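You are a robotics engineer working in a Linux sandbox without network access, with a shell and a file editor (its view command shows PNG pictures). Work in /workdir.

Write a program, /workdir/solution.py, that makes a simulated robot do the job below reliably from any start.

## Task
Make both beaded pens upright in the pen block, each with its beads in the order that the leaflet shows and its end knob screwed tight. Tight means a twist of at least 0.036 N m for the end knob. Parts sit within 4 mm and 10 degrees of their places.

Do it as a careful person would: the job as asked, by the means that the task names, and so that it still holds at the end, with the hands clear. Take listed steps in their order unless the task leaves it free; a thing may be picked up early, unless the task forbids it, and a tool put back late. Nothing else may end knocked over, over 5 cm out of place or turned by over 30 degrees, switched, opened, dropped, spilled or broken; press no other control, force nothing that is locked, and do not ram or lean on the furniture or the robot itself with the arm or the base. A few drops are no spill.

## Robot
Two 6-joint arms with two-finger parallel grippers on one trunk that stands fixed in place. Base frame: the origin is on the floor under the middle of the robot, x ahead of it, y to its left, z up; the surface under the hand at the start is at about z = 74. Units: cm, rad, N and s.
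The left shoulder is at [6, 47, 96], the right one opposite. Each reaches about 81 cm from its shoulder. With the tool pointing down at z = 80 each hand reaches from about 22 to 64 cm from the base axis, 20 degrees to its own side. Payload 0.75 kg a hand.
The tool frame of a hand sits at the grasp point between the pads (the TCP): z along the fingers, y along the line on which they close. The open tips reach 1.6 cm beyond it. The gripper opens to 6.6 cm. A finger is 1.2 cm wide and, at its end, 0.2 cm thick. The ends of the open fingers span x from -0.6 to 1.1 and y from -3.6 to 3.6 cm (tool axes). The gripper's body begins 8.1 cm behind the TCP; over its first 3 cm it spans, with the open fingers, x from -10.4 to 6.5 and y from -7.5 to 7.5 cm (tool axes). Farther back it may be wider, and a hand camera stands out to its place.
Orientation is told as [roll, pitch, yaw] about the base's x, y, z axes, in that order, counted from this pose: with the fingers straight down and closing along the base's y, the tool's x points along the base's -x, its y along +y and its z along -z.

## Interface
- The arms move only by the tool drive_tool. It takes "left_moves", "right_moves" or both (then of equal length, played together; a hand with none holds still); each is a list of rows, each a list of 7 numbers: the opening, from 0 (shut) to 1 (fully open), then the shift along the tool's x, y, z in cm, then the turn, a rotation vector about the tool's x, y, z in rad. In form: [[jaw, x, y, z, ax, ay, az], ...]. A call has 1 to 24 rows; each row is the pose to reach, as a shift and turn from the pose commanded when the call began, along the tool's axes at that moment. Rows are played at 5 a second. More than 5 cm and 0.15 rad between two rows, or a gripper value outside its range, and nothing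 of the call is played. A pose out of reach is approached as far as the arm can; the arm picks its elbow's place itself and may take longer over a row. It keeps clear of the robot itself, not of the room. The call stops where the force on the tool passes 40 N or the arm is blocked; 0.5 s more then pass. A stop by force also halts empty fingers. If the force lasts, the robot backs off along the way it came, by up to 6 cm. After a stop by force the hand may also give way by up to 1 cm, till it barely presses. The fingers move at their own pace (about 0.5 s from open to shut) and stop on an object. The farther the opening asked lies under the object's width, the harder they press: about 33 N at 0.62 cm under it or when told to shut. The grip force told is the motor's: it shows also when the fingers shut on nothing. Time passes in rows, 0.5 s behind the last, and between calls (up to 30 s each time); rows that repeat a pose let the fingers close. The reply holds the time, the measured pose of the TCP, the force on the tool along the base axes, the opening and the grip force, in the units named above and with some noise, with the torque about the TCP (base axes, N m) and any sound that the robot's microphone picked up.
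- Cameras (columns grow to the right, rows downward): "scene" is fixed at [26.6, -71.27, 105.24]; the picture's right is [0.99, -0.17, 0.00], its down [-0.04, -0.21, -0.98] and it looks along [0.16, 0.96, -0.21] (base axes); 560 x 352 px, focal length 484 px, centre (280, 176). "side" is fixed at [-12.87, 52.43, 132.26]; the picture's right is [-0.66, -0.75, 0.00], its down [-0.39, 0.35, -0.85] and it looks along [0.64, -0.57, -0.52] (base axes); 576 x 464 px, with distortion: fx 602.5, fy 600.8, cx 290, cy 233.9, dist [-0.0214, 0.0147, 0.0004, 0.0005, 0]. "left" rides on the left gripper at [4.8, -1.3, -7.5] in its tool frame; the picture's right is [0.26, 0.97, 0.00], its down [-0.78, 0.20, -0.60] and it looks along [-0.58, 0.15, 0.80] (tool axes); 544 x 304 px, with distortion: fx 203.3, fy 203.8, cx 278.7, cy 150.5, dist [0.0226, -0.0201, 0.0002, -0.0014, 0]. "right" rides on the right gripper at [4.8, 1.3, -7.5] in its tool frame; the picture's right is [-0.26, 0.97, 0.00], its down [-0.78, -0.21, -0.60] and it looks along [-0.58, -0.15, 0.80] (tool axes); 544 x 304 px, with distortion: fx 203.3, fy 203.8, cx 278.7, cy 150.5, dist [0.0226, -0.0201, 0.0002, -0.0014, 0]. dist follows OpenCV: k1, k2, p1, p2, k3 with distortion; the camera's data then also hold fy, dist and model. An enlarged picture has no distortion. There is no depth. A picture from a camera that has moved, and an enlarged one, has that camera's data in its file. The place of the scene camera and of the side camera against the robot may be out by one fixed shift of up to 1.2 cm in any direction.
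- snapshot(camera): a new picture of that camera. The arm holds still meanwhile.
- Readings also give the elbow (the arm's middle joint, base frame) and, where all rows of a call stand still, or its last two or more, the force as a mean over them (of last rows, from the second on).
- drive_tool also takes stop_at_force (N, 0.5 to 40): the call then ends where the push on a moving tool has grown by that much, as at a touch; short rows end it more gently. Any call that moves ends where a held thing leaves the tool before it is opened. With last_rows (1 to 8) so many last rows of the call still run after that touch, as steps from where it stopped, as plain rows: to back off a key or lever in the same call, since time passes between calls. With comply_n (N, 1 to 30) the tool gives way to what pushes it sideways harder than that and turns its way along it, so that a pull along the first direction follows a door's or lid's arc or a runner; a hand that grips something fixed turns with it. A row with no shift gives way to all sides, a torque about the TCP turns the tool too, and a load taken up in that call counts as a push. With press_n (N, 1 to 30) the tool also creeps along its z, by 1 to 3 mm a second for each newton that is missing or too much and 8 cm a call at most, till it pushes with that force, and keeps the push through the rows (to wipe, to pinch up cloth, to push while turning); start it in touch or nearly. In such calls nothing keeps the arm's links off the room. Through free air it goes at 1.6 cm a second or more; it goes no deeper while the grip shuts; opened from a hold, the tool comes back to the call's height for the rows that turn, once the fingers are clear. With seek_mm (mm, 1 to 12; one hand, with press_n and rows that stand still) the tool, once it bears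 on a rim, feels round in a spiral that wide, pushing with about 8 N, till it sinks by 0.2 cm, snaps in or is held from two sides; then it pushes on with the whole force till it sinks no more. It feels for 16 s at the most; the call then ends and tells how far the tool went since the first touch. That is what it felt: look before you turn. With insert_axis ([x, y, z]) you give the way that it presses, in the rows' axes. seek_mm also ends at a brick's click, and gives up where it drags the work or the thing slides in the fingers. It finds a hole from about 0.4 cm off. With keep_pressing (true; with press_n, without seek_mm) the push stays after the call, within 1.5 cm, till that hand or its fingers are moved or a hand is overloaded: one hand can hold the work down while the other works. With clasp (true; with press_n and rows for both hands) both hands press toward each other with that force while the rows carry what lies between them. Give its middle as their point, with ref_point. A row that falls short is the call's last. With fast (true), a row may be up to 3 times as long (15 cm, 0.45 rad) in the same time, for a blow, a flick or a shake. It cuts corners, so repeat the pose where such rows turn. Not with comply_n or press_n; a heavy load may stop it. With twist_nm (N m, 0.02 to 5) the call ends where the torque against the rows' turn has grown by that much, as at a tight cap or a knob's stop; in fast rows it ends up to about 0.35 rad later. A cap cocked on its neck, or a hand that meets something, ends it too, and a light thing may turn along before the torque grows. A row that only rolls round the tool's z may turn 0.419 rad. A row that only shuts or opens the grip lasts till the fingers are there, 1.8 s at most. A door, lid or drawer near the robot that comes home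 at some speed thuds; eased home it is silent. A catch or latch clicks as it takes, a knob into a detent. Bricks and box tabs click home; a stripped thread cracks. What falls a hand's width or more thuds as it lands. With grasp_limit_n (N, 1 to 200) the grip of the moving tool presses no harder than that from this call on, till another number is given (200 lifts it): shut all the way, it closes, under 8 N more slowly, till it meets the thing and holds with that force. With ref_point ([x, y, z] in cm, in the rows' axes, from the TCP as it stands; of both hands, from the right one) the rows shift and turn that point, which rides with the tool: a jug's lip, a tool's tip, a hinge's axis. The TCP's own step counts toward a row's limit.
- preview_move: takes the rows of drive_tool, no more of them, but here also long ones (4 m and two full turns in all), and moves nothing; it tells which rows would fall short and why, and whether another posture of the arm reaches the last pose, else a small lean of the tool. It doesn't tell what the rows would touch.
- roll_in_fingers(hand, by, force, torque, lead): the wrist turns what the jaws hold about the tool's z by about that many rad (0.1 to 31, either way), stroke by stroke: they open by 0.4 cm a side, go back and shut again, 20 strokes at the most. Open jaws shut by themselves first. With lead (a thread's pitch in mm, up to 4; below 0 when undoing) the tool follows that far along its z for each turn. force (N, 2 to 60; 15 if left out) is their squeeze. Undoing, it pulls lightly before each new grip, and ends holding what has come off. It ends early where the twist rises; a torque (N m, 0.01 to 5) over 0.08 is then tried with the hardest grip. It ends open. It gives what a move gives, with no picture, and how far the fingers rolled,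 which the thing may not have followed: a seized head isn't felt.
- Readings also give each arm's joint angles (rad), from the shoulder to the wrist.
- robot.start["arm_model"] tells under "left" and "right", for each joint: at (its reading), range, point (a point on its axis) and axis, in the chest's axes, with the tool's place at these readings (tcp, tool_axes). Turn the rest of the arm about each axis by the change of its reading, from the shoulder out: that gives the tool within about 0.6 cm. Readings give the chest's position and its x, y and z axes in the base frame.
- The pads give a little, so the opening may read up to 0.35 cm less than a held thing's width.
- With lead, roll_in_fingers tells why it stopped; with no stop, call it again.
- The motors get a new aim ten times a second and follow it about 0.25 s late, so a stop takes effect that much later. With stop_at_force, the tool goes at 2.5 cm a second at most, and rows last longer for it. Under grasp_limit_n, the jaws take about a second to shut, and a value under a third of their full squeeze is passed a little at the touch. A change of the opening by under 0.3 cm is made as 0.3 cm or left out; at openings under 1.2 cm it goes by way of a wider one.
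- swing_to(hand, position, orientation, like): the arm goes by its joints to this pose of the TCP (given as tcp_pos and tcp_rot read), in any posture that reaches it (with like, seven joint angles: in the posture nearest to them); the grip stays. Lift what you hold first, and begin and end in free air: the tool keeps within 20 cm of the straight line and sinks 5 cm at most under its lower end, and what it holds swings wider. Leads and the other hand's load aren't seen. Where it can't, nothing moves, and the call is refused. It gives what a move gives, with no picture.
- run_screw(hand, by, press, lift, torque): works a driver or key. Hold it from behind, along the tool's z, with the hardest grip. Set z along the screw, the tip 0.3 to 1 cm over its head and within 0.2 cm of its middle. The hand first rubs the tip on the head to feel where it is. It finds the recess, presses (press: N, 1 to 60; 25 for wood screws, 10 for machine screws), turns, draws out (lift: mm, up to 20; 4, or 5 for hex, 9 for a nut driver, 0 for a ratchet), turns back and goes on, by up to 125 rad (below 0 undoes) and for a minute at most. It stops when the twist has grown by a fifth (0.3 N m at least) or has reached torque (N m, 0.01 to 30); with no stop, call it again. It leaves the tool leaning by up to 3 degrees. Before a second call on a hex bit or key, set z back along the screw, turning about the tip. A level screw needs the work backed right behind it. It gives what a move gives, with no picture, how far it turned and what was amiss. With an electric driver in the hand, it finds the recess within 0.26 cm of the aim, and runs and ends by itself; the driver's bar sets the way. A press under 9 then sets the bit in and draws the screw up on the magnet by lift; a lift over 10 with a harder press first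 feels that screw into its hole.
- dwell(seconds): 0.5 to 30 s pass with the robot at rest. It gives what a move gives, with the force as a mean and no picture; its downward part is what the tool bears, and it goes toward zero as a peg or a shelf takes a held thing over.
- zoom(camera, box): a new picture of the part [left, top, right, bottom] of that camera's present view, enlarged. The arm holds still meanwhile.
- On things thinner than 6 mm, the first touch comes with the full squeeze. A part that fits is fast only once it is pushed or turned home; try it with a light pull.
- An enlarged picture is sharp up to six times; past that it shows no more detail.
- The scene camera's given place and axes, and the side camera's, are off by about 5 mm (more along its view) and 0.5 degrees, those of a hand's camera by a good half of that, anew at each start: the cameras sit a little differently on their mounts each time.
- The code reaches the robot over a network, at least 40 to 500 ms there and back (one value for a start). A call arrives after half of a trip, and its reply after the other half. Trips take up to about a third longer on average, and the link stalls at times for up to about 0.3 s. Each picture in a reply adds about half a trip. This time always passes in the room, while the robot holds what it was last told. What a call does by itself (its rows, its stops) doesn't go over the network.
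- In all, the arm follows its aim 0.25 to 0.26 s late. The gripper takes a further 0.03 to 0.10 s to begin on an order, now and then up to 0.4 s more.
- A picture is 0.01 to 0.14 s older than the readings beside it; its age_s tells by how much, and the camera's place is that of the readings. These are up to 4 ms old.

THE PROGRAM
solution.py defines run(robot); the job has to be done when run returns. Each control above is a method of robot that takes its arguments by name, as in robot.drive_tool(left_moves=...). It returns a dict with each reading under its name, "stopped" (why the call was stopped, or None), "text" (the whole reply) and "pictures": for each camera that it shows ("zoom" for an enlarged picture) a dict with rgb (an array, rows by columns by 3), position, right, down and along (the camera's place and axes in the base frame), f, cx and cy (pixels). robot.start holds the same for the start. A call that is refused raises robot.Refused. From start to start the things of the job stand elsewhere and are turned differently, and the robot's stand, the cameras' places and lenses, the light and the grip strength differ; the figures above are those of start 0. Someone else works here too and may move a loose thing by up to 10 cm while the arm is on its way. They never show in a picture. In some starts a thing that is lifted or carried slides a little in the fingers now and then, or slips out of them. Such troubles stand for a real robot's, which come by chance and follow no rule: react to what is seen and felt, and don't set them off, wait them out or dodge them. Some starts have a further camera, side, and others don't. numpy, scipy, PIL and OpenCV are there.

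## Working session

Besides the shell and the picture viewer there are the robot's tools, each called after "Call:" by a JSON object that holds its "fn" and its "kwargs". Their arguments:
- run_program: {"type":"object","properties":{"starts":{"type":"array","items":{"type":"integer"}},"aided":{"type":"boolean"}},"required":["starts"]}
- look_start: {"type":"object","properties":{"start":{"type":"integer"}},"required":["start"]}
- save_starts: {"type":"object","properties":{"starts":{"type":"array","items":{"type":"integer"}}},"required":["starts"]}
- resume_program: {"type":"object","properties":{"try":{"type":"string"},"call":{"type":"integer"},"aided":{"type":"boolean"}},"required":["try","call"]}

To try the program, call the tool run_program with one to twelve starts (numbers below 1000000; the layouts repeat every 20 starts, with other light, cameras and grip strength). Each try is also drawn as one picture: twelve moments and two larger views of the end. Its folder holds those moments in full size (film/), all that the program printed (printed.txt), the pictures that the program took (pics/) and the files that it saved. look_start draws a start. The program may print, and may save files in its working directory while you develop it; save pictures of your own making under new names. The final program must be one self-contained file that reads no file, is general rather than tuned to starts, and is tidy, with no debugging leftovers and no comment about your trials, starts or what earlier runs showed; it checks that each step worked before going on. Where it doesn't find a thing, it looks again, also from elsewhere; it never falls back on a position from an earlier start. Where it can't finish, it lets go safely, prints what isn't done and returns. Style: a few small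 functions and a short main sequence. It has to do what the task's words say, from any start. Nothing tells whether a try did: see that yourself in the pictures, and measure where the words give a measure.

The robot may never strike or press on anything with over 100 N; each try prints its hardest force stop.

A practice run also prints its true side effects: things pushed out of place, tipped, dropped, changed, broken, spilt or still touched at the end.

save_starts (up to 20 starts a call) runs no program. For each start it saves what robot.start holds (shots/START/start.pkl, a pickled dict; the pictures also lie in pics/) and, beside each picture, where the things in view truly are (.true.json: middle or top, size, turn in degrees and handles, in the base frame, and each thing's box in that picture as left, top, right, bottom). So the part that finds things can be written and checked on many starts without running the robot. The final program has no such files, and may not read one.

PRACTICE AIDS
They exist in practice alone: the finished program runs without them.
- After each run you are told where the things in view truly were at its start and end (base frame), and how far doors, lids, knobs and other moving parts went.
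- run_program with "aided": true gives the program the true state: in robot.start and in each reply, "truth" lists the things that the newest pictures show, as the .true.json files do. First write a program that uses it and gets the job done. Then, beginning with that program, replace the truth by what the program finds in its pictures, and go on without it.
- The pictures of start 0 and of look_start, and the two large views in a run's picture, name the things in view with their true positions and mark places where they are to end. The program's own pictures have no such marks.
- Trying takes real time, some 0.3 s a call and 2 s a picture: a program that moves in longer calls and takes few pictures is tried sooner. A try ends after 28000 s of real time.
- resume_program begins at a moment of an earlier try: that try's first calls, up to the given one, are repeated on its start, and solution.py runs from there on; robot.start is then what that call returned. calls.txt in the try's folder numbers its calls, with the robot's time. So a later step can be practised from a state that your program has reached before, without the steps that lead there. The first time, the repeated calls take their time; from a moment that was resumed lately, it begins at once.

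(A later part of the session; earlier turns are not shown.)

```bash
cd /workdir; cat dev/act.py
```

```text
# ---------------------------------------------------------------- choosing grasps

LEANS = np.arange(-4, 7) * .15
GRASPS = attitudes(HEADINGS, LEANS)[0]
FINGERTIPS = np.array([[-.2, 0, 1.7], [.85, 0, 1.7]])
STROKE = 2.7        # the last joint rolls between plus and minus this to turn a knob
PEN_LEANS = np.arange(-.55, -.1, .07)
PEN_PAD, PEN_GRIP = np.array([.3, 0, .9]), -1.8      # where a pen lies in the tool's frame; where on the pen


def pad(part):
    """Where a part is to lie in the tool's frame; a knob, on the axis about which the hand rolls."""
    return np.array([.05, 0, 1.35] if part.name == 'knob' else [.35, 0, 1.25])


def gape(part):
    return 2 * RADIUS[part.name] + .9


def above_floor(places, axes, floor):
    """Raises poses of the tool till the fingertips are off the surface below."""
    lowest = (places[:, None] + FINGERTIPS @ axes.transpose(0, 2, 1))[..., 2].min(1)
    return places + (floor + .15 - lowest).clip(0)[:, None] * UP


def grasps(room, arm, part):
    """The tool's place for each of the GRASPS on a loose part, and its cost."""
    floor = part.centre[2] - (HALF if part.axes[2, 2] > .97 else RADIUS)[part.name]
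    places = above_floor(part.centre - GRASPS @ pad(part), GRASPS, min(floor, BOARD + .1))
    closing = GRASPS[:, :, 1] @ part.axes
    cost = room.cost(arm, places, GRASPS, gape(part)) + .3 * room.cost(arm, places + 3.5 * UP, GRASPS, gape(part))
    if part.name in ('green', 'yellow'):
        cost += 1.5 * np.cos(3 * bearing(closing)) ** 2
    return places, cost + 3 * closing[:, 2] ** 2


def by_lean(cost):
    return cost.reshape(len(HEADINGS), -1).min(0)


def tilts(part, axes, bores):
    """How far from upright a part is in each of some attitudes, for each way its bore may lie in the hand."""
    rise = axes[:, 2] @ bores.T
    return np.arccos((rise if part.name == 'knob' else np.abs(rise)).clip(-1, 1))


def free_spots(bench, room):
    """Some places on the mat with nothing near, from the middle outward."""
    clear = (room.layers[..., 6] < TABLE + .1) & (cv2.erode(cv2.dilate(bench.mat, disc(.3)), disc(2)) > 0) & (XS[:, None] > bench.front + 3)
    spots = CELLS[::12, ::12][clear[::12, ::12]]
    return spots[np.argsort(norm(spots - [37, 0], axis=1))[:40:3]]


def choose(bench, part, onward, aside):
    """The best arm, place and axes to grasp a part with, and a spot to take it to first, if it needs one.

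    onward tells for each arm what each of the LEANS costs in the work that the part is fetched for.
    """
    room, room_later = bench.room([part]), bench.room([part], bench.finished_pens())
    picks = {arm: grasps(room, arm, part) for arm in bench.arms}
    options = [(1e9, None, 0, None)]
    for arm, work in onward.items() if part.axes[2, 2] > .97 and not aside else ():
        total = picks[arm][1] + np.tile(work, len(HEADINGS))
        options.append((total.min(), arm, total.argmin(), None))
    askew = tilts(part, GRASPS[:len(LEANS)], part.axes[:, 2] @ GRASPS)
    for spot in free_spots(bench, room_later) if min(o[0] for o in options) > 3.5 else ():
        there = Thing(part.name, np.append(spot, TABLE + HALF[part.name]))
        puts = {arm: by_lean(grasps(room_later, arm, there)[1]) for arm in bench.arms}
        later = 2.5 + min((puts[arm] + work).min() for arm, work in onward.items())
        for arm in bench.arms:
            total = picks[arm][1] + (puts[arm][:, None] + 5 * askew ** 2).min(0) + later
            options.append((total.min(), arm, total.argmin(), spot))
    _, arm, best, spot = min(options, key=lambda o: o[0])
    return (arm, picks[arm][0][best], GRASPS[best], spot) if arm else (None,) * 4


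def upright_poses(arm, centre):
    """The tool's places and axes, all round, that hold its thing upright at a point."""
    axes = about(2, HEADINGS) @ righting(arm.hold[1][:, 2])
    return centre - axes @ arm.hold[0], axes


def best_upright(room, arm, centres, opening):
    """The best axes in which to hold a thing upright on its way through some points."""
    cost = sum(room.cost(arm, *upright_poses(arm, centre), opening) for centre in centres)
    if not np.isfinite(cost.min()):
        raise Trouble(f'the {arm.name} arm cannot hold the {arm.held} upright at {centres[0].round(1)}')
    return upright_poses(arm, centres[0])[1][cost.argmin()]


# ---------------------------------------------------------------- looking closely

def examine(bench, arm, part):
    """Looks at a loose part from several sides till its place and its bore are clear; tells whether it is there."""
    room, views, shape = bench.room(), [], BEADS[part.name]
    while len(views) < 4:
        views.append(peek(room, bench.use(arm), part.centre, 2.2, [v.place for v in views], .5 if len(views) < 2 else .8))
        if len(views) > 1:
            centre, axes = fit_loose(views, part.name, part.centre)
            outline, ends = scores(views, shape[:1], centre, axes), scores(views, shape[1:], centre, axes)
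            seen = (outline + ends).mean() > .45 if part.name == 'knob' else outline.max() > .27
            if not seen or not .3 < centre[2] - TABLE < 3:
                return False
            part.centre, part.axes = centre, axes
            if outline.min() > .55 * outline.max() and ends.max() > .25:
                return True
    return True


def locate(bench, part, plan):
    """Finds a loose part, searching the table anew if it is not where it was; gives the arm that saw it."""
    for count in (0, 3, 8):
        others = [thing for thing in bench.things if thing is not part and all(thing is not arm.held for arm in bench.arms)]
        spots = bench.find_loose(bench.survey(), part.name, others)[:count] if count else [part.centre]
        for spot in spots:
            part.centre, part.axes = spot, np.eye(3) if count else part.axes
            arm = plan()[0] or bench.arms[int(spot[1] < 0)]
            if norm(spot - arm.shoulder) < 80 and examine(bench, arm, part):
                return arm
    raise Trouble(f'the {part} is not to be found')


def check_hold(arm):
    """Sees how the thing in a hand lies between the fingers; its distance from the camera counts only if it has slid."""
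    thing, shape = arm.held, arm.held.shape()
    view = arm.look(arm.carried()[0] - 3.5 * arm.carried()[1][:, 2], 5) if isinstance(thing, Pen) else arm.look(arm.carried()[0], 1.4)
    before = arm.carried(view.q)
    near, far = (fit([view], shape, *before, shift, [swing, swing, .25]) for shift, swing in ((.08, .025), (.3, .2)))
    centre, axes, score = far if far[2] > near[2] + .07 else near
    if score < .2:
        raise Trouble(f'the {thing} is not as it should be in the hand')
    ray = unit(centre - view.place)
    if score == near[2]:
        centre = centre - .75 * ray * ((centre - before[0]) @ ray)
    place, tool = arm.pose(view.q)
    arm.hold = tool.T @ (centre - place), tool.T @ axes


# ---------------------------------------------------------------- taking and putting down

def come_down(arm, point, place, axes, below=0.0, **options):
    """Brings a point of the tool straight down to where it is at a pose, or below; tells whether nothing held it up."""
    arm.follow([arm.reach(place + 1.5 * UP, axes)], pace=1)
    return arm.sink(point, place + axes @ point - below * UP, **options)


def touch_down(arm, place, axes):
    tips = FINGERTIPS.mean(0)
    if not come_down(arm, tips, place, axes) and arm.miss(tips, place + axes @ tips)[2] < -.5:
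        raise Trouble(f'the {arm.name} hand has met something on its way down')


def pick(bench, arm, thing, place, axes, opening, force):
    arm.opening = opening
    travel(bench.room(), bench.use(arm), arm.reach(place + 3.5 * UP, axes))
    touch_down(arm, place, axes)
    arm.grip(0, force)
    if not .6 < arm.width < opening - .3:
        raise Trouble(f'the fingers did not close on the {thing}')
    arm.take(thing)
    arm.hold[0][1] = 0
    arm.glide(arm.pose()[0] + 3.2 * UP, axes)


def put_down(bench, arm, spot):
    """Sets the bead or knob in a hand on the mat, as nearly upright as the hand can."""
    part, room = arm.held, bench.room()
    bore = arm.hold[1][:, 2]
    axes = np.vstack([GRASPS, *(about(2, HEADINGS) @ righting(sign * bore) for sign in (1, -1))])
    askew = tilts(part, axes, bore)
    height = TABLE + .08 + np.where(askew < .15, HALF[part.name], RADIUS[part.name])
    places = np.c_[np.tile(spot, (len(axes), 1)), height] - axes @ arm.hold[0]
    places = above_floor(places, axes, TABLE + np.abs(axes[:, 2, 1]) * gape(part) / 2)
    cost = room.cost(arm, places, axes, gape(part)) + 10 * askew ** 2
    place, axes = places[cost.argmin()], axes[cost.argmin()]
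    travel(room, arm, arm.reach(place + 3.5 * UP, axes))
    touch_down(arm, place, axes)
    arm.release(gape(part) + .4)
    arm.glide(place + 4 * UP, axes)
    part.axes = np.eye(3)


def fetch(bench, part, onward, aside=False):
    """Takes a part up for some work, by way of a free spot if it lies askew or out of the way; gives the arm.

    With aside, it is only taken to such a spot.
    """
    plan = lambda: choose(bench, part, onward, aside)
    for _ in range(6):
        looked = locate(bench, part, plan)
        arm, place, axes, spot = plan()
        if arm is None:
            break
        if arm is looked:
            pick(bench, arm, part, place, axes, gape(part), 15)
            if spot is not None:
                put_down(bench, arm, spot)
            if spot is None or aside:
                return arm
    raise Trouble(f'there is no way to take the {part} upright')


def bring_forward(bench, part):
    """Moves a part that the standing pens would hide to a free spot."""
    now, later = (min(grasps(room, arm, part)[1].min() for arm in bench.arms)
                  for room in (bench.room([part]), bench.room([part], bench.finished_pens())))
    if later > now + 1.5:
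        fetch(bench, part, {arm: 4 * (LEANS - .3) ** 2 for arm in bench.arms}, aside=True)


# ---------------------------------------------------------------- standing the pens in the block

def examine_pen(bench, arm, pen):
    """Looks at a pen that is not in the block; tells whether it is there."""
    views = []
    for _ in range(2):
        views.append(peek(bench.room(), bench.use(arm), pen.point(-2.5), 5.5, [v.place for v in views], .35))
    ways = [(pen.centre, pen.axes), (pen.point(-7), pen.axes @ about(0, np.pi))]
    centre, axes, score = max((fit(views, pen.shape(), *way, .45, [.05, .05, 0]) for way in ways), key=lambda f: f[2])
    if score > .5:
        pen.centre, pen.axes = centre, axes
    return score > .5


def pen_grasps(room, arm, centre, heading):
    """The tool's places and axes on a lying pen for each of the PEN_LEANS, and their costs."""
    axes = attitude(heading, PEN_LEANS)
    places = above_floor(centre + PEN_GRIP * about(2, heading)[:, 0] - axes @ PEN_PAD, axes, centre[2] - .56 - .8 * (centre[2] > TABLE + 1.5))
    return places, axes, room.cost(arm, places, axes, 2.4) + room.cost(arm, places + 3.5 * UP, axes, 2.4)


def choose_for_pen(bench, pen):
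    """The best arm, place and axes to take a lying pen with, and where and how to lay it for the other arm, if need be."""
    room, upright = bench.room([pen]), attitudes(HEADINGS, np.pi / 2 + PEN_LEANS)[0]
    picks = {arm: pen_grasps(room, arm, pen.centre, bearing(pen.axes[:, 2])) for arm in bench.arms}
    inserts = {arm: by_lean(sum(room.cost(arm, bench.block.stand(pen) + (PEN_GRIP + lift) * UP - upright @ PEN_PAD, upright, 2.4)
                                for lift in (0, 5))) for arm in bench.arms}
    options = [(picks[arm][2] + inserts[arm], arm, None) for arm in bench.arms]
    for *spot, heading in lattice(np.arange(30, 52, 3), np.arange(-12, 20, 3), HEADINGS[::2]) if min(o[0].min() for o in options) > 12 else ():
        centre = np.append(spot, TABLE + .56)
        shaft = centre + 2.5 * UP + np.outer(np.linspace(-9, 9, 13), about(2, heading)[:, 0])
        if room.distance(shaft).min() > 2.9 and shaft[:, 0].min() > bench.front + 1:
            there = {arm: pen_grasps(room, arm, centre, heading)[2] for arm in bench.arms}
            later = 5 + min((there[arm] + inserts[arm]).min() for arm in bench.arms)
            options += [(picks[arm][2] + there[arm] + later, arm, (centre, heading)) for arm in bench.arms]
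    total, arm, relay = min(options, key=lambda o: o[0].min())
    if not np.isfinite(total.min()):
        raise Trouble(f'no arm can take the {pen} to its hole')
    return arm, picks[arm][0][total.argmin()], picks[arm][1][total.argmin()], relay


def lay_down(bench, arm, centre, heading):
    """Lays the pen in a hand on the table."""
    check_hold(arm)
    lying = about(2, heading) @ about(1, np.pi / 2)
    axes = attitude(heading, -np.arcsin(abs(arm.hold[1][2, 2])))
    place = above_floor((centre + .1 * UP - axes @ arm.hold[0])[None], axes[None], TABLE)[0]
    travel(bench.room(), arm, arm.reach(place + 4 * UP, axes))
    touch_down(arm, place, axes)
    pen = arm.held
    arm.release(2.4)
    arm.glide(place + 4 * UP, axes)
    pen.centre, pen.axes = centre, lying


def find_hole(bench, arm, pen):
    """Measures a pen's hole, and finds the block anew if it has been moved."""
    for searched in range(3):
        if searched:
            bench.move_block(*bench.find_block(bench.survey()))
        hole, views = bench.block.hole(pen), []
        for _ in range(2):
            views.append(peek(bench.room(), bench.use(arm), hole, 2.2, [v.place for v in views], .45))
        centre, axes, _ = fit(views, HOLE, hole, np.eye(3), [.6, .6, .3], 0)
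        if scores(views, HOLE, centre, axes).min() > .4:
            bench.block.centre = bench.block.centre + centre - hole
            return centre
    raise Trouble(f'the hole for the {pen} is not to be found')


def insert(bench, arm, pen):
    """Stands the pen in a hand in its hole."""
    hole = find_hole(bench, arm, pen)
    check_hold(arm)
    stand = hole + (PEN_END - SUNK) * UP
    axes = best_upright(bench.room(), arm, [stand, stand + 5 * UP], 2.4)
    travel(bench.room(), arm, arm.reach(stand + 6 * UP - axes @ arm.hold[0], axes), rest=2)
    check_hold(arm)
    axes = righting(axes @ arm.hold[1][:, 2]) @ axes
    place = stand - axes @ arm.hold[0]
    come_down(arm, arm.hold[0] - PEN_END * arm.hold[1][:, 2], place + SUNK * UP, axes, SUNK + .15, force=5)
    if arm.carried()[0][2] > stand[2] + .6:
        raise Trouble(f'the {pen} does not go into its hole')
    arm.release(3)
    pen.standing = True
    bench.move_block(bench.block.centre + (pen.point(SUNK - PEN_END) - hole) * [.5, .5, 0], bench.block.axes)
    arm.glide(arm.pose()[0] - 5 * axes[:, 2] + UP, axes, rest=2)
    check_standing(arm, pen)


def check_standing(arm, pen):
    view = arm.look(pen.point(-2.5), 3.5)
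    centre, axes, score = fit([view], pen.shape(), pen.centre, pen.axes, [.2, .2, .3], [.04, .04, 0])
    if score < .3:
        pen.standing = False
        raise Trouble(f'the {pen} does not stand in its hole')


def stand_pen(bench, pen):
    for _ in range(5):
        looked = choose_for_pen(bench, pen)[0]
        if not examine_pen(bench, looked, pen):
            pen.centre, pen.axes = bench.find_pen(bench.survey(), pen.name)
            continue
        arm, place, axes, relay = choose_for_pen(bench, pen)
        pick(bench, arm, pen, place, axes, 2.6, 24)
        if not relay:
            return insert(bench, arm, pen)
        lay_down(bench, arm, *relay)
    raise Trouble(f'the {pen} is not to be found')


def level_with_block(bench):
    """Takes the height of the block's top as the measure for both arms' heights."""
    pen = bench.pens[0]
    rise = BLOCK_TOP - find_hole(bench, bench.arms[int(bench.block.hole(pen)[1] < 0)], pen)[2]
    bench.block.centre[2] = BLOCK_TOP
    for arm in bench.arms:
        arm.errors[10] += rise


# ---------------------------------------------------------------- threading

def threading_way(pen, part):
    """Where a bead hovers over the rod, and how far down it is taken."""
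    half, seat = HALF[part.name], pen.seat(len(pen.beads))
    return PEN_END + half + 2, max(seat + .15, min(seat + .8, PEN_END - half - .7))


def threading_costs(bench, room, pen, part):
    """For each arm, what it costs to thread a bead that is held at each of the LEANS."""
    places = [bench.block.stand(pen) + z * UP - GRASPS @ pad(part) for z in threading_way(pen, part)]
    return {arm: by_lean(sum(room.cost(arm, p, GRASPS, 3) for p in places)) + 4 * (LEANS - .3) ** 2 + np.where(LEANS < .1, np.inf, 0)
            for arm in bench.arms}


def hover_over_rod(room, arm, tip, axes, doubt):
    """Brings the part in a hand over the end of a rod, looking at that from two sides; gives where it is.

    doubt tells how far off the rod's height may be.
    """
    over = tip + (HALF[arm.held.name] + 2) * UP - axes @ (arm.hold[0] + [max(1 - 3 * np.arccos(-axes[2, 2] * .9999), 0), 0, 0])
    views = [peek(room, arm, tip, 1.8, [over + axes @ arm.mount[0]], .7)]
    travel(room, arm, arm.reach(over, axes), rest=3)
    views.append(arm.look(tip - .4 * UP, 1.6))
    check_hold(arm)
    found = max((fit(views, ROD, tip + shift, np.eye(3), [.35, .35, doubt], [.02, .02, 0]) for shift in .45 * lattice([-1, 1], [-1, 1], [0])), key=lambda f: f[2])
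    guess = np.append(found[0][:2], tip[2])
    found = max((fit(views, ROD, guess + z * doubt * UP, found[1], [.06, .06, doubt / 2], [.01, .01, 0]) for z in (0, -1, 1)), key=lambda f: f[2])
    if scores(views, ROD, *found[:2]).min() < .35:
        raise Trouble('the end of the rod is not to be seen')
    return found[0]


def slip_over(bench, arm, pen):
    """Gets the bead in a hand onto a rod, with a light push that it must give way to; gives the rod's end and the tool's axes."""
    stand, half = bench.block.stand(pen), HALF[arm.held.name]
    for _ in range(3):
        axes = best_upright(bench.room([pen]), arm, [stand + z * UP for z in threading_way(pen, arm.held)], 3)
        tip = hover_over_rod(bench.room(), arm, stand + (PEN_END - .02) * UP, axes, .05)
        axes = righting(axes @ arm.hold[1][:, 2]) @ axes
        if come_down(arm, arm.hold[0], tip + half * UP - axes @ arm.hold[0], axes, .65):
            return tip, axes
        arm.glide(arm.pose()[0] + 3 * UP, axes)
    raise Trouble(f'the {arm.held} does not go onto the rod')


def thread(bench, pen):
    bead = bench.next_part(pen)
    arm = fetch(bench, bead, threading_costs(bench, bench.room([pen]), pen, bead))
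    tip, axes = slip_over(bench, arm, pen)
    stand, low = bench.block.stand(pen), threading_way(pen, bead)[1]
    on_rod = lambda z: np.append(stand[:2] + (tip - stand)[:2] * (z / PEN_END) ** 2, tip[2] - PEN_END + z)
    arm.glide(on_rod(max(low, PEN_END - HALF[bead.name] - 1.5)) - axes @ arm.hold[0], axes, pace=.4, touching=True, rest=3)
    check_through(arm, tip)
    arm.glide(on_rod(low) - axes @ arm.hold[0], axes, pace=.6, touching=True)
    arm.release(3.4)
    arm.play([arm.aim] * 2)
    seat = np.append(bead.centre[:2], on_rod(pen.seat(len(pen.beads)))[2])
    view = arm.look(seat, 2)
    bead.centre, bead.axes, score = fit([view], bead.shape()[:1], seat, bead.axes, [.25, .25, .1], [.03, .03, .5])
    arm.glide(np.append(arm.pose()[0][:2], tip[2] + 3.5), axes, pace=1.5)
    if score < .25 or filled(view, bead) < .3:
        raise Trouble(f'the {bead} is not on its pen')
    pen.beads.append(bead.name)
    bench.used_up(bead)


def check_through(arm, tip):
    """Sees that the rod has come out of the top of the bead in a hand."""
    centre, axes = arm.carried()
    length = tip[2] - centre[2]
    view = arm.look(centre + length / 2 * axes[:, 2], 1.8)
    found = fit([view], ROD[1:], centre + length * axes[:, 2], axes, [.04, .04, .1], [.03, .03, 0])


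# ---------------------------------------------------------------- the knobs

def choose_for_closing(bench, pen):
    """The arm that holds a pen, its axes for that, the arm that turns the knob, and where the pen is held meanwhile.

    The turning hand must point straight down; a pen that it cannot reach so is lifted nearer.
    """
    room, stand = bench.room([pen]), bench.block.stand(pen)
    axes, down = attitudes(HEADINGS, [1.15, 1.25, 1.35])[0], attitude(HEADINGS[::3], 0)
    options = []
    for holder, turner in itertools.permutations(bench.arms):
        def holding(centre):
            aside = wrap(bearing(axes[:, :, 2]) - bearing(centre - holder.shoulder))
            return room.cost(holder, centre + PEN_GRIP * UP - axes @ PEN_PAD, axes, 3) + .3 * aside ** 2

        def turning(centre):
            return sum(np.sort(room.cost(turner, np.tile(centre + z * UP, (len(down), 1)), down, 2.4))[-3] for z in (9.6, 13))

        options.append((holding(stand) + turning(stand), holder, turner, None))
        lifting = holding(stand) + holding(stand + 5 * UP) + 6
        for work in lattice(np.arange(32, 50, 4), np.arange(-12, 13, 4), [stand[2] + 1.5, stand[2] + 5.5]):
            if room.distance(work + np.outer([-6, -3, 0], UP)).min() > 3.4:
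                there = holding(work).reshape(len(HEADINGS), -1).min(0)
                options.append((lifting + np.tile(there, len(HEADINGS)) + turning(work) + .03 * norm(work - stand), holder, turner, work))
    total, holder, turner, work = min(options, key=lambda o: o[0].min())
    if not np.isfinite(total.min()):
        raise Trouble(f'no arm can hold the {pen}')
    return holder, axes[total.argmin()], turner, work


def hold_pen(bench, arm, pen, axes, work):
    """Grips a standing pen by its barrel, and carries it upright to where it is to be closed."""
    views, room = [], bench.room([pen])
    for _ in range(2):
        views.append(peek(bench.room(), bench.use(arm), pen.point(-2.5), 3.5, [v.place for v in views], 1.15))
    pen.centre, pen.axes, score = fit(views, pen.shape(), pen.centre, np.eye(3), [.4, .4, .1], [.04, .04, 0])
    if score < .4:
        bench.move_block(*bench.find_block(bench.survey()))
        raise Trouble(f'the {pen} is not where it was')
    place = pen.point(PEN_GRIP) - axes @ PEN_PAD
    arm.opening = 3.2
    travel(bench.room(), arm, arm.reach(place - 4.5 * axes[:, 2] + UP, axes))
    for back in (2, .8, .3, 0):
        arm.glide(place - back * axes[:, 2] + back / 4.5 * UP, axes)
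    arm.grip(0, 28)
    if not .7 < arm.width < 1.4:
        raise Trouble(f'the fingers did not close on the {pen}')
    arm.take(pen)
    arm.hold[0][1] = 0
    if work is not None:
        arm.glide(place + 5 * UP, axes, pace=.5, touching=True)
        pen.standing = False
        check_hold(arm)
        radial = attitude(bearing(work - arm.shoulder), 1.25)[:, 2]
        places, axes = upright_poses(arm, work)
        best = (room.cost(arm, places, axes, 1.2) + .6 * norm(axes[:, :, 2] - radial, axis=1) ** 2).argmin()
        travel(room, arm, arm.reach(places[best], axes[best]), rest=3)
    check_hold(arm)
    bench.holder = arm


def on_pen(holder, height):
    """The point at some height along the pen in a hand."""
    centre, axes = holder.carried()
    return centre + height * axes[:, 2]


def hangs_on(turner, holder):
    """Pulls lightly on the knob in a hand; tells whether it stays on the pen."""
    before = turner.carried()[0] - on_pen(holder, 0)
    turner.shift(2.2 * UP, rest=2)
    rise = (turner.carried()[0] - on_pen(holder, 0) - before)[2]
    if rise < .3:
        turner.shift(-1.2 * UP)
    return rise < .3


def start_knob(bench, holder, turner):
    """Sets the knob in a hand on the rod, and turns it till its thread has caught."""
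    for _ in range(5):
        centre, rod = holder.carried()
        q = turner.reach(centre + 12 * UP, attitude(bearing(centre - turner.shoulder), 0))
        axes = turner.pose(np.append(q[:5], .2 - STROKE))[1]
        tip = hover_over_rod(bench.room(), turner, on_pen(holder, PEN_END), axes, .12)
        upright = righting(unit(tip - centre - PEN_GRIP * rod[:, 2])).T
        place, tool = holder.pose()
        holder.hold = tool.T @ (tip - PEN_END * upright[:, 2] - place), tool.T @ upright
        axes, bore = upright @ axes, turner.hold[0] - HALF['knob'] * turner.hold[1][:, 2]
        if not come_down(turner, bore, tip - axes @ bore, axes, .6, force=2.5):
            turner.roll(STROKE)
            if hangs_on(turner, holder):
                return
        turner.glide(turner.pose()[0] + 2.5 * UP, touching=True)
    raise Trouble('the knob does not catch its thread')


def screw(turner, holder):
    """Turns a knob down its thread, stroke by stroke, till the twist rises twice in a row."""
    turned, seated, grip = 0, 0, np.array([0, 0, 1.3])
    while seated < 2:
        if turned > 60:
            raise Trouble('the knob does not get tight')
        turner.grip(2.4)
        turner.roll(0 if seated else -STROKE)
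        for _ in range(6):
            miss = turner.miss(grip, on_pen(holder, 8.7 - min(turned / 100, .4)))
            if norm(miss * [1, 1, .5]) < .13:
                break
            turner.shift(miss)
        turner.grip(0, 22 if seated else 14)
        if not .9 < turner.width < 1.4:
            raise Trouble('the knob is no longer on the rod')
        before = turner.q[5]
        seated = seated + 1 if turner.roll(STROKE, .12 if seated else .4, twist_nm=.06 if seated else .05) else 0
        turned += turner.q[5] - before


def close(bench, pen):
    knob = bench.next_part(pen)
    holder, axes, turner, work = choose_for_closing(bench, pen)
    fetch(bench, knob, {turner: np.where(LEANS == 0, 0, np.inf)})
    hold_pen(bench, holder, pen, axes, work)
    start_knob(bench, holder, turner)
    screw(turner, holder)
    turner.release(3)
    turner.glide(turner.pose()[0] + 4 * UP)
    pen.closed = True
    bench.used_up(knob)
    bench.park(turner)
    let_go(bench, holder)


def let_go(bench, arm):
    """Leaves the pen in a hand standing in its hole."""
    pen, bench.holder = arm.held, None
    if not pen.standing:
        return insert(bench, arm, pen)
    arm.release(3.2)
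    place, axes = arm.pose()
    arm.glide(place - 5 * axes[:, 2] + UP, axes, rest=2)
    check_standing(arm, pen)


# ---------------------------------------------------------------- the job

def recover(bench):
    """After trouble: gets the hands clear, and puts down what they still hold."""
    for arm in sorted(bench.arms, key=lambda a: a is bench.holder):
        if arm.held and (arm.width < .6 or arm.opening > 0):
            arm.held = None
        if isinstance(arm.held, Pen):
            let_go(bench, arm)
            continue
        if not arm.held:
            arm.grip(3.4)
        place, axes = arm.pose()
        on_rod = any(pen.standing and norm((place - pen.centre)[:2]) < 4 for pen in bench.pens)
        if place[2] < 95 or bench.holder:
            arm.glide(place + (max(95 - place[2], 3) if on_rod else 3) * UP, axes, touching=True)
        if arm.held:
            put_down(bench, arm, free_spots(bench, bench.room())[0])
        bench.park(arm)


def attempt(step, bench, *things):
    for tries_left in (3, 2, 1, 0):
        try:
            return step(bench, *things)
        except Trouble as trouble:
            print(trouble)
            recover(bench)
            if not tries_left:
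                raise


def build(bench):
    views = bench.survey()
    bench.take_stock(views, calibrate(bench.arms, views))
    attempt(level_with_block, bench)
    for part in bench.loose:
        attempt(bring_forward, bench, part)
    for pen in sorted(bench.pens, key=lambda p: -norm(bench.block.hole(p) - bench.arms[int(p.centre[1] < 0)].shoulder)):
        attempt(stand_pen, bench, pen)
    for pen in bench.pens * 5:
        attempt(thread, bench, pen)
    for pen in bench.pens:
        attempt(close, bench, pen)
    bench.park(*bench.arms)


def run(robot):
    bench = Bench(robot)
    try:
        build(bench)
    except (Trouble, robot.Refused) as trouble:
        print('Not done:', trouble)
```

```bash
cd /workdir; cat dev/vis.py dev/map.py
```

```text
# ---------------------------------------------------------------- parts and how they look

# hue, its tolerance, least and most saturation
COLOURS = {'purple': (283, 25, .27, 1.1), 'white': (None, None, -.1, .3), 'green': (105, 20, .38, 1.1), 'red': (2, 9, .56, 1.1),
           'yellow': (48, 10, .55, 1.1), 'blue': (214, 16, .33, 1.1), 'orange': (26, 8, .63, 1.1), 'pink': (-14, 14, .22, .57),
           'gold': (39, 13, .63, 1.1), 'teal': (170, 20, .35, 1.1), 'wood': (20, 16, .3, .75)}
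SHADES = {'dark': -2, 'bright': 1}
BLACK = np.log(45)


def likeness(rgb, colour):
    """How well each pixel has a colour, from 0 to 1."""
    hue, tolerance, least, most = COLOURS[colour]
    h, s, v = cv2.split(cv2.cvtColor(rgb.astype(np.float32) / 255, cv2.COLOR_RGB2HSV))
    if hue is None:
        tone = np.minimum((.065 - np.abs(1 - rgb[..., ::2].sum(2) / (2.0 * rgb[..., 1] + 2))) / .04, (v - .35) / .1).astype(np.float32)
    else:
        tone = (tolerance - np.abs((h - hue + 180) % 360 - 180)) / (.6 * tolerance)
    return np.clip(np.minimum.reduce([tone, (s - least) / .08, (most - s) / .08, (v - .16) / .08]) + .5, 0, 1)


def lathe(profile, sides=24):
    """The corners of a body of revolution about z, from its (radius, height) pairs."""
    angles = np.arange(sides) * 2 * np.pi / sides
    return np.array([(r * np.cos(a), r * np.sin(a), z) for r, z in profile for a in angles], np.float32)


def outlines(corners, count=56):
    """Points and outward normals spread along the convex hulls of many sets of pixels."""
    angles = np.arange(40, dtype=np.float32) * np.float32(np.pi / 20) + np.float32(.03)
    extreme = (np.stack([np.cos(angles), np.sin(angles)], 1) @ corners.transpose(0, 2, 1)).argmax(2)
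    rows = np.arange(len(corners))[:, None]
    hull = corners[rows, extreme]
    sides = np.roll(hull, -1, 1) - hull
    lengths = np.sqrt((sides ** 2).sum(2)) + 1e-5
    ends = lengths.cumsum(1) / lengths.sum(1, keepdims=True)
    marks = (np.arange(count) + .5) / count
    side = np.searchsorted((ends + rows).ravel(), marks + rows) - 40 * rows
    along = sides[rows, side] / lengths[rows, side, None]
    back = (ends[rows, side] - marks) * lengths.sum(1, keepdims=True)
    return hull[rows, side] + sides[rows, side] - along * back[..., None], along[..., ::-1] * [1, -1]


def rate(views, part, centres, axes, blur):
    """How well a part's outlines, at each of many poses, lie on edges of the right colours."""
    total = np.zeros(len(centres))
    for view in views:
        for corners, colour, weight, face in part:
            middle = centres.mean(0) + axes[0] @ corners.mean(0)
            step = max(blur * view.f / norm(middle - view.place), 1.3)
            pixels = view.project(centres[:, None] + corners @ axes.transpose(0, 2, 1))
            points, normals = outlines(pixels.reshape(len(centres), -1, 2).astype(np.float32))
            layers = view.layers(colour, step)
            inner, outer = (cv2.remap(layers, (points + side * step * normals).astype(np.float32), None, cv2.INTER_LINEAR,
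                                      borderMode=cv2.BORDER_REPLICATE) for side in (-1, 1))
            change = inner - outer
            contrast = np.sqrt((change[..., :3] ** 2).sum(2))
            if colour in SHADES:
                score = np.tanh(SHADES[colour] * change[..., :3].mean(2))
            else:
                score = (contrast / (contrast + .25) + min(blur / .04, 1) * change[..., 3]) / 2 * (np.minimum(inner, outer)[..., :3].max(2) > BLACK)
            facing = np.clip(4 * face * (axes[:, :, 2] * unit(view.place - centres)).sum(1) - .6, 0, 1) if face else 1
            total += weight * facing * score.mean(1)
    return total / len(views)


def fit(views, part, centre, axes, shift, swing):
    """Moves a part from a guess onto its outlines in the views; gives its centre, axes and score.

    shift (cm) and swing (rad) tell how far off the guess may be, along and about its own axes.
    """
    random = np.random.default_rng(0)
    spread = np.r_[np.ones(3) * shift, np.ones(3) * swing]
    mean, root = np.zeros(6), np.eye(6)
    for blur in np.repeat(np.geomspace(max(np.max(shift) / 2, .04), .01, 6), 3):
        tries = mean + random.standard_normal((160, 6)) @ root
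        centres = centre + (tries[:, :3] * spread[:3]) @ axes.T
        turned = axes @ Rotation.from_rotvec(tries[:, 3:] * spread[3:]).as_matrix()
        scores = rate(views, part, centres, turned, blur) - .004 * (tries ** 2).sum(1)
        best = tries[np.argsort(-scores)[:20]]
        root = np.linalg.cholesky(.75 * (best - mean).T @ (best - mean) / len(best) + .25 * root.T @ root).T
        mean = best.mean(0)
    centre, axes = centre + axes @ (mean[:3] * spread[:3]), axes @ turn(mean[3:] * spread[3:])
    return centre, axes, rate(views, part, centre[None], axes[None], .03)[0]


def ball(radius, height):
    angles = np.linspace(-1, 1, 9) * np.arcsin(height / 2 / radius)
    return lathe(zip(radius * np.cos(angles), radius * np.sin(angles)), 18)


def bead(body, colour, depth):
    """Pieces of a part: corners, colour, weight, and the end of the axis from which alone it shows."""
    return [(body, colour, 1, 0)] + [(lathe([(.175, face * depth)], 12), 'dark', .5, face) for face in (1, -1)]


FACETED = lathe([(.52, -.745), (.97, -.355), (.97, .355), (.52, .745)], 6)
SPACER = lathe([(.59, -.5), (.715, -.365), (.715, .365), (.59, .5)], 16)
KNOB = [(lathe([(.632, -.6), (.632, .44), (.413, .7)], 12), None, 1, 0), (lathe([(.632, .44), (.413, .7)], 12), None, 1, 0),
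        (lathe([(.413, .7)], 12), 'bright', .7, 1)]
HOLE = [(lathe([(.65, 0)]), 'dark', 1, 0)]
ROD = [(lathe([(.15, -length), (.15, -.2), (.065, 0)], 12), None, 1, 0) for length in (2.5, .45)] + [(lathe([(.065, 0)], 12), None, .6, 1)]
BEADS = {c: bead(ball(.8, 1.43), c, .6) for c in ('purple', 'red', 'blue', 'pink')}
BEADS.update({c: bead(ball(1.05, 1.93), c, .875) for c in ('white', 'orange')})
BEADS.update({c: bead(FACETED, c, .655) for c in ('green', 'yellow')})
BEADS['gold'] = bead(SPACER, 'gold', .43) + [(lathe([(.59, .5)], 16), None, .5, 1)]
BEADS['knob'] = KNOB
RADIUS = {name: norm(pieces[0][0][:, :2], axis=1).max() for name, pieces in BEADS.items()}
HALF = dict(purple=.715, red=.715, blue=.715, pink=.715, white=.965, orange=.965, green=.745, yellow=.745, gold=.5, knob=.68)


def fit_loose(views, name, centre):
    """Finds a bead or a knob that may lie any way up; gives its centre and axes."""
    part = BEADS[name]
    radius = norm(part[0][0], axis=1).mean()
    turns = Rotation.random(1500, 0).as_matrix()
    found = [fit(views, part, centre, np.eye(3), .45, [0, 0, .4])]
    centre = fit(views, [(ball(radius, 1.9 * radius), part[0][1], 1, 0)], centre, np.eye(3), .45, 0)[0]
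    found.append(fit(views, part, centre, np.eye(3), .1, [0, 0, .4]))
    for axes in turns[np.argsort(-rate(views, part, np.tile(centre, (len(turns), 1)), turns, .07))[:3]]:
        found.append(fit(views, part, centre, axes, .08, .12))
    centre, axes, _ = max(found, key=lambda f: f[2] + .05 * (f[1][2, 2] > .9999))
    return centre, axes @ about(0, np.pi * (axes[2, 2] < 0 and name != 'knob'))


def filled(view, thing):
    """The share of a bead's outline that is filled with its colour."""
    mask = np.zeros(view.rgb.shape[:2], np.uint8)
    corners = view.project(thing.centre + .85 * thing.pieces()[0] @ thing.axes.T)
    cv2.fillConvexPoly(mask, cv2.convexHull(corners.astype(np.int32)), 1)
    return cv2.mean(likeness(view.rgb, thing.name), mask)[0]


def scores(views, part, centre, axes):
    """How well a part at a pose shows in each view."""
    return np.array([rate([view], part, centre[None], axes[None], .03)[0] for view in views])


# ---------------------------------------------------------------- the table from above

TABLE, BOARD, CELL = 74.0, 74.9, .2
XS, YS = np.arange(16, 84, CELL), np.arange(-56, 56, CELL)
CELLS = lattice(XS, YS).reshape(len(XS), len(YS), 2)
STENCIL = CELL * np.arange(-75, 76)


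def cell(points):
    """The index into a map of the table at some points."""
    return tuple(np.clip(np.rint((points[..., k] - axis[0]) / CELL).astype(int), 0, len(axis) - 1) for k, axis in enumerate((XS, YS)))


def disc(radius):
    reach = np.arange(-int(radius / CELL + .5), int(radius / CELL + .5) + 1)
    return (np.hypot(*np.meshgrid(reach, reach)) <= radius / CELL + .3).astype(np.uint8)


def sample(view, image, points):
    """What an image of a view shows at some points; NaN outside it and where the black hands hide them."""
    hands = cv2.morphologyEx((view.rgb.max(2) < 70).astype(np.uint8), cv2.MORPH_OPEN, np.ones((15, 15)), borderValue=0)
    image = image.astype(np.float32)
    image[cv2.dilate(hands, np.ones((9, 9))) > 0] = np.nan
    pixels = view.project(points).reshape(*points.shape[:2], 2).astype(np.float32)
    return cv2.remap(image, pixels, None, cv2.INTER_LINEAR, borderValue=(np.nan,) * 4)


def level(z):
    return np.dstack([CELLS, np.full(CELLS.shape[:2], z)])


def mosaic(views, z):
    """The plane at a height as most views show it."""
    stack = np.sort([sample(v, v.rgb, level(z)) for v in views], 0)
    middle = np.isfinite(stack).sum(0, keepdims=True) // 2
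    return np.nan_to_num(np.take_along_axis(stack, middle, 0)[0])


def carve(views, ground):
    """How high things may stand: all that no two views see the table through."""
    coarse, heights = CELLS[::3, ::3], np.arange(TABLE + .6, TABLE + 22, .7)
    points = np.concatenate([np.dstack([coarse, np.full(coarse.shape[:2], z)]) for z in heights])
    clear, seen = np.zeros((2, *points.shape[:2]))
    for view in views:
        change = np.log(sample(view, view.rgb, level(TABLE)) + 10) - np.log(ground + 10)
        change = np.abs(change - np.nanmedian(change[::4, ::4], (0, 1))).max(2)
        change = cv2.dilate(np.nan_to_num(change, nan=-1), np.ones((3, 3)))
        drop = (view.place[2] - TABLE) / np.maximum(view.place[2] - points[..., 2:], 1e-3)
        feet = (view.place[:2] + (points[..., :2] - view.place[:2]) * drop - CELLS[0, 0]) / CELL
        behind = cv2.remap(change, feet[..., ::-1].astype(np.float32), None, cv2.INTER_NEAREST, borderValue=-1)
        seen += behind >= 0
        clear += (behind >= 0) & (behind < .13)
    solid = ((seen >= 3) & (clear < np.maximum(2, .2 * seen))).reshape(len(heights), *coarse.shape[:2])
    top = TABLE + .7 * np.cumprod(solid, 0).sum(0)
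    return cv2.resize(top, None, fx=3, fy=3, interpolation=cv2.INTER_NEAREST)[1:len(XS) + 1, 1:len(YS) + 1]


def slopes(points):
    """The heights of steep slopes, as the leaflet's, that lead up to some points; strays don't count."""
    cones = points[:, 2] - 2.1 * norm(CELLS[1::4, 1::4, None] - points[:, :2], axis=3)
    third = np.sort(np.dstack([cones, np.full((*cones.shape[:2], 3), TABLE)]), 2)[..., -3]
    return cv2.resize(third.astype(np.float32), (len(YS), len(XS)))


def average(maps):
    """The mean of the views' maps, a little less where few views see a place."""
    return (np.nansum(maps, 0) / (np.isfinite(maps).sum(0) + .5)).astype(np.float32)


def coloured(views, colour, z):
    """The share of the views that show a colour at each place of a plane."""
    return average([sample(v, likeness(v.rgb, colour), level(z)) for v in views])


def gleaming(views, radius, z):
    """The share of the views that show a bright spot of some size at each place of a plane."""
    maps = []
    for view in views:
        tone = sample(view, cv2.GaussianBlur(np.log(view.rgb[..., 0] + 10.0), (0, 0), .7), level(z))
        spot, around = (cv2.morphologyEx(np.nan_to_num(tone, nan=9), cv2.MORPH_OPEN, disc(k * radius)) for k in (.5, 1.35))
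        maps.append(np.tanh((spot - around) / .1) + 0 * tone)
    return average(maps)


def stencil(image, yaw, regions):
    """At each place, a weighted sum of a map's means over some regions around it."""
    u, v = (lattice(STENCIL, STENCIL) @ about(2, yaw)[:2, :2]).T.reshape(2, len(STENCIL), -1)
    kernel = sum(weight * mask / mask.sum() for weight, mask in regions(u, v))
    rim = min(np.flatnonzero(kernel.any(0))[0], np.flatnonzero(kernel.any(1))[0])
    return cv2.filter2D(image, -1, kernel[rim:len(kernel) - rim, rim:len(kernel) - rim].astype(np.float32))


def find_oblong(image, length, width, holes=()):
    """The best place for a rectangle in a map: its score, its centre and its axes."""
    def regions(u, v):
        outside = np.maximum(np.abs(u) - length / 2, np.abs(v) - width / 2)
        return [(1, outside < -.1), (-.5, np.abs(outside - .9) < .5)] + [(-.25, np.hypot(u - at, v) < .5) for at in holes]

    yaw = 0
    for step in (.1, .012):
        yaw = max(yaw + step * np.arange(-16, 16) if step > .05 else yaw + step * np.arange(-6, 7),
                  key=lambda angle: stencil(image, angle, regions).max())
    score = stencil(image, yaw, regions)
    return score.max(), CELLS[np.unravel_index(score.argmax(), score.shape)], about(2, yaw)


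def blobs(image, radius, inside=1, outside=-1):
    return stencil(image, 0, lambda u, v: [(inside, np.hypot(u, v) < .85 * radius), (outside, np.abs(np.hypot(u, v) - radius - .7) < .3)])


def summits(score, least):
    """The cells of a map's local maxima, best first."""
    return sorted(map(tuple, np.argwhere((score >= cv2.dilate(score, disc(1.0))) & (score > least))), key=lambda at: -score[at])


def find_spots(views, name, free, mat):
    """The places that look most like a bead or a knob, best first."""
    colour, radius, heights = ('white', .55, (1.2, 2.1)) if name == 'knob' else (name, RADIUS[name], (.9, 1.9))
    backdrop = dict(white=-.4, gold=.2).get(colour, 0) * coloured(views, 'wood', BOARD) + (.2 * (mat - 1) if name == 'knob' else 0)
    scores = []
    for z in TABLE + np.array(heights):
        share = coloured(views, colour, z)
        scores.append(blobs(share, radius) + blobs(backdrop.astype(np.float32), radius, 0, 1))
        if name == 'white':
            scores[-1] = np.maximum(scores[-1], blobs(share * gleaming(views, radius, z), .9, 1, -2))
    return [np.append(CELLS[at], TABLE + heights[int(scores[1][at] > scores[0][at])]) for at in summits(np.maximum(*scores) * free, .2)]
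```

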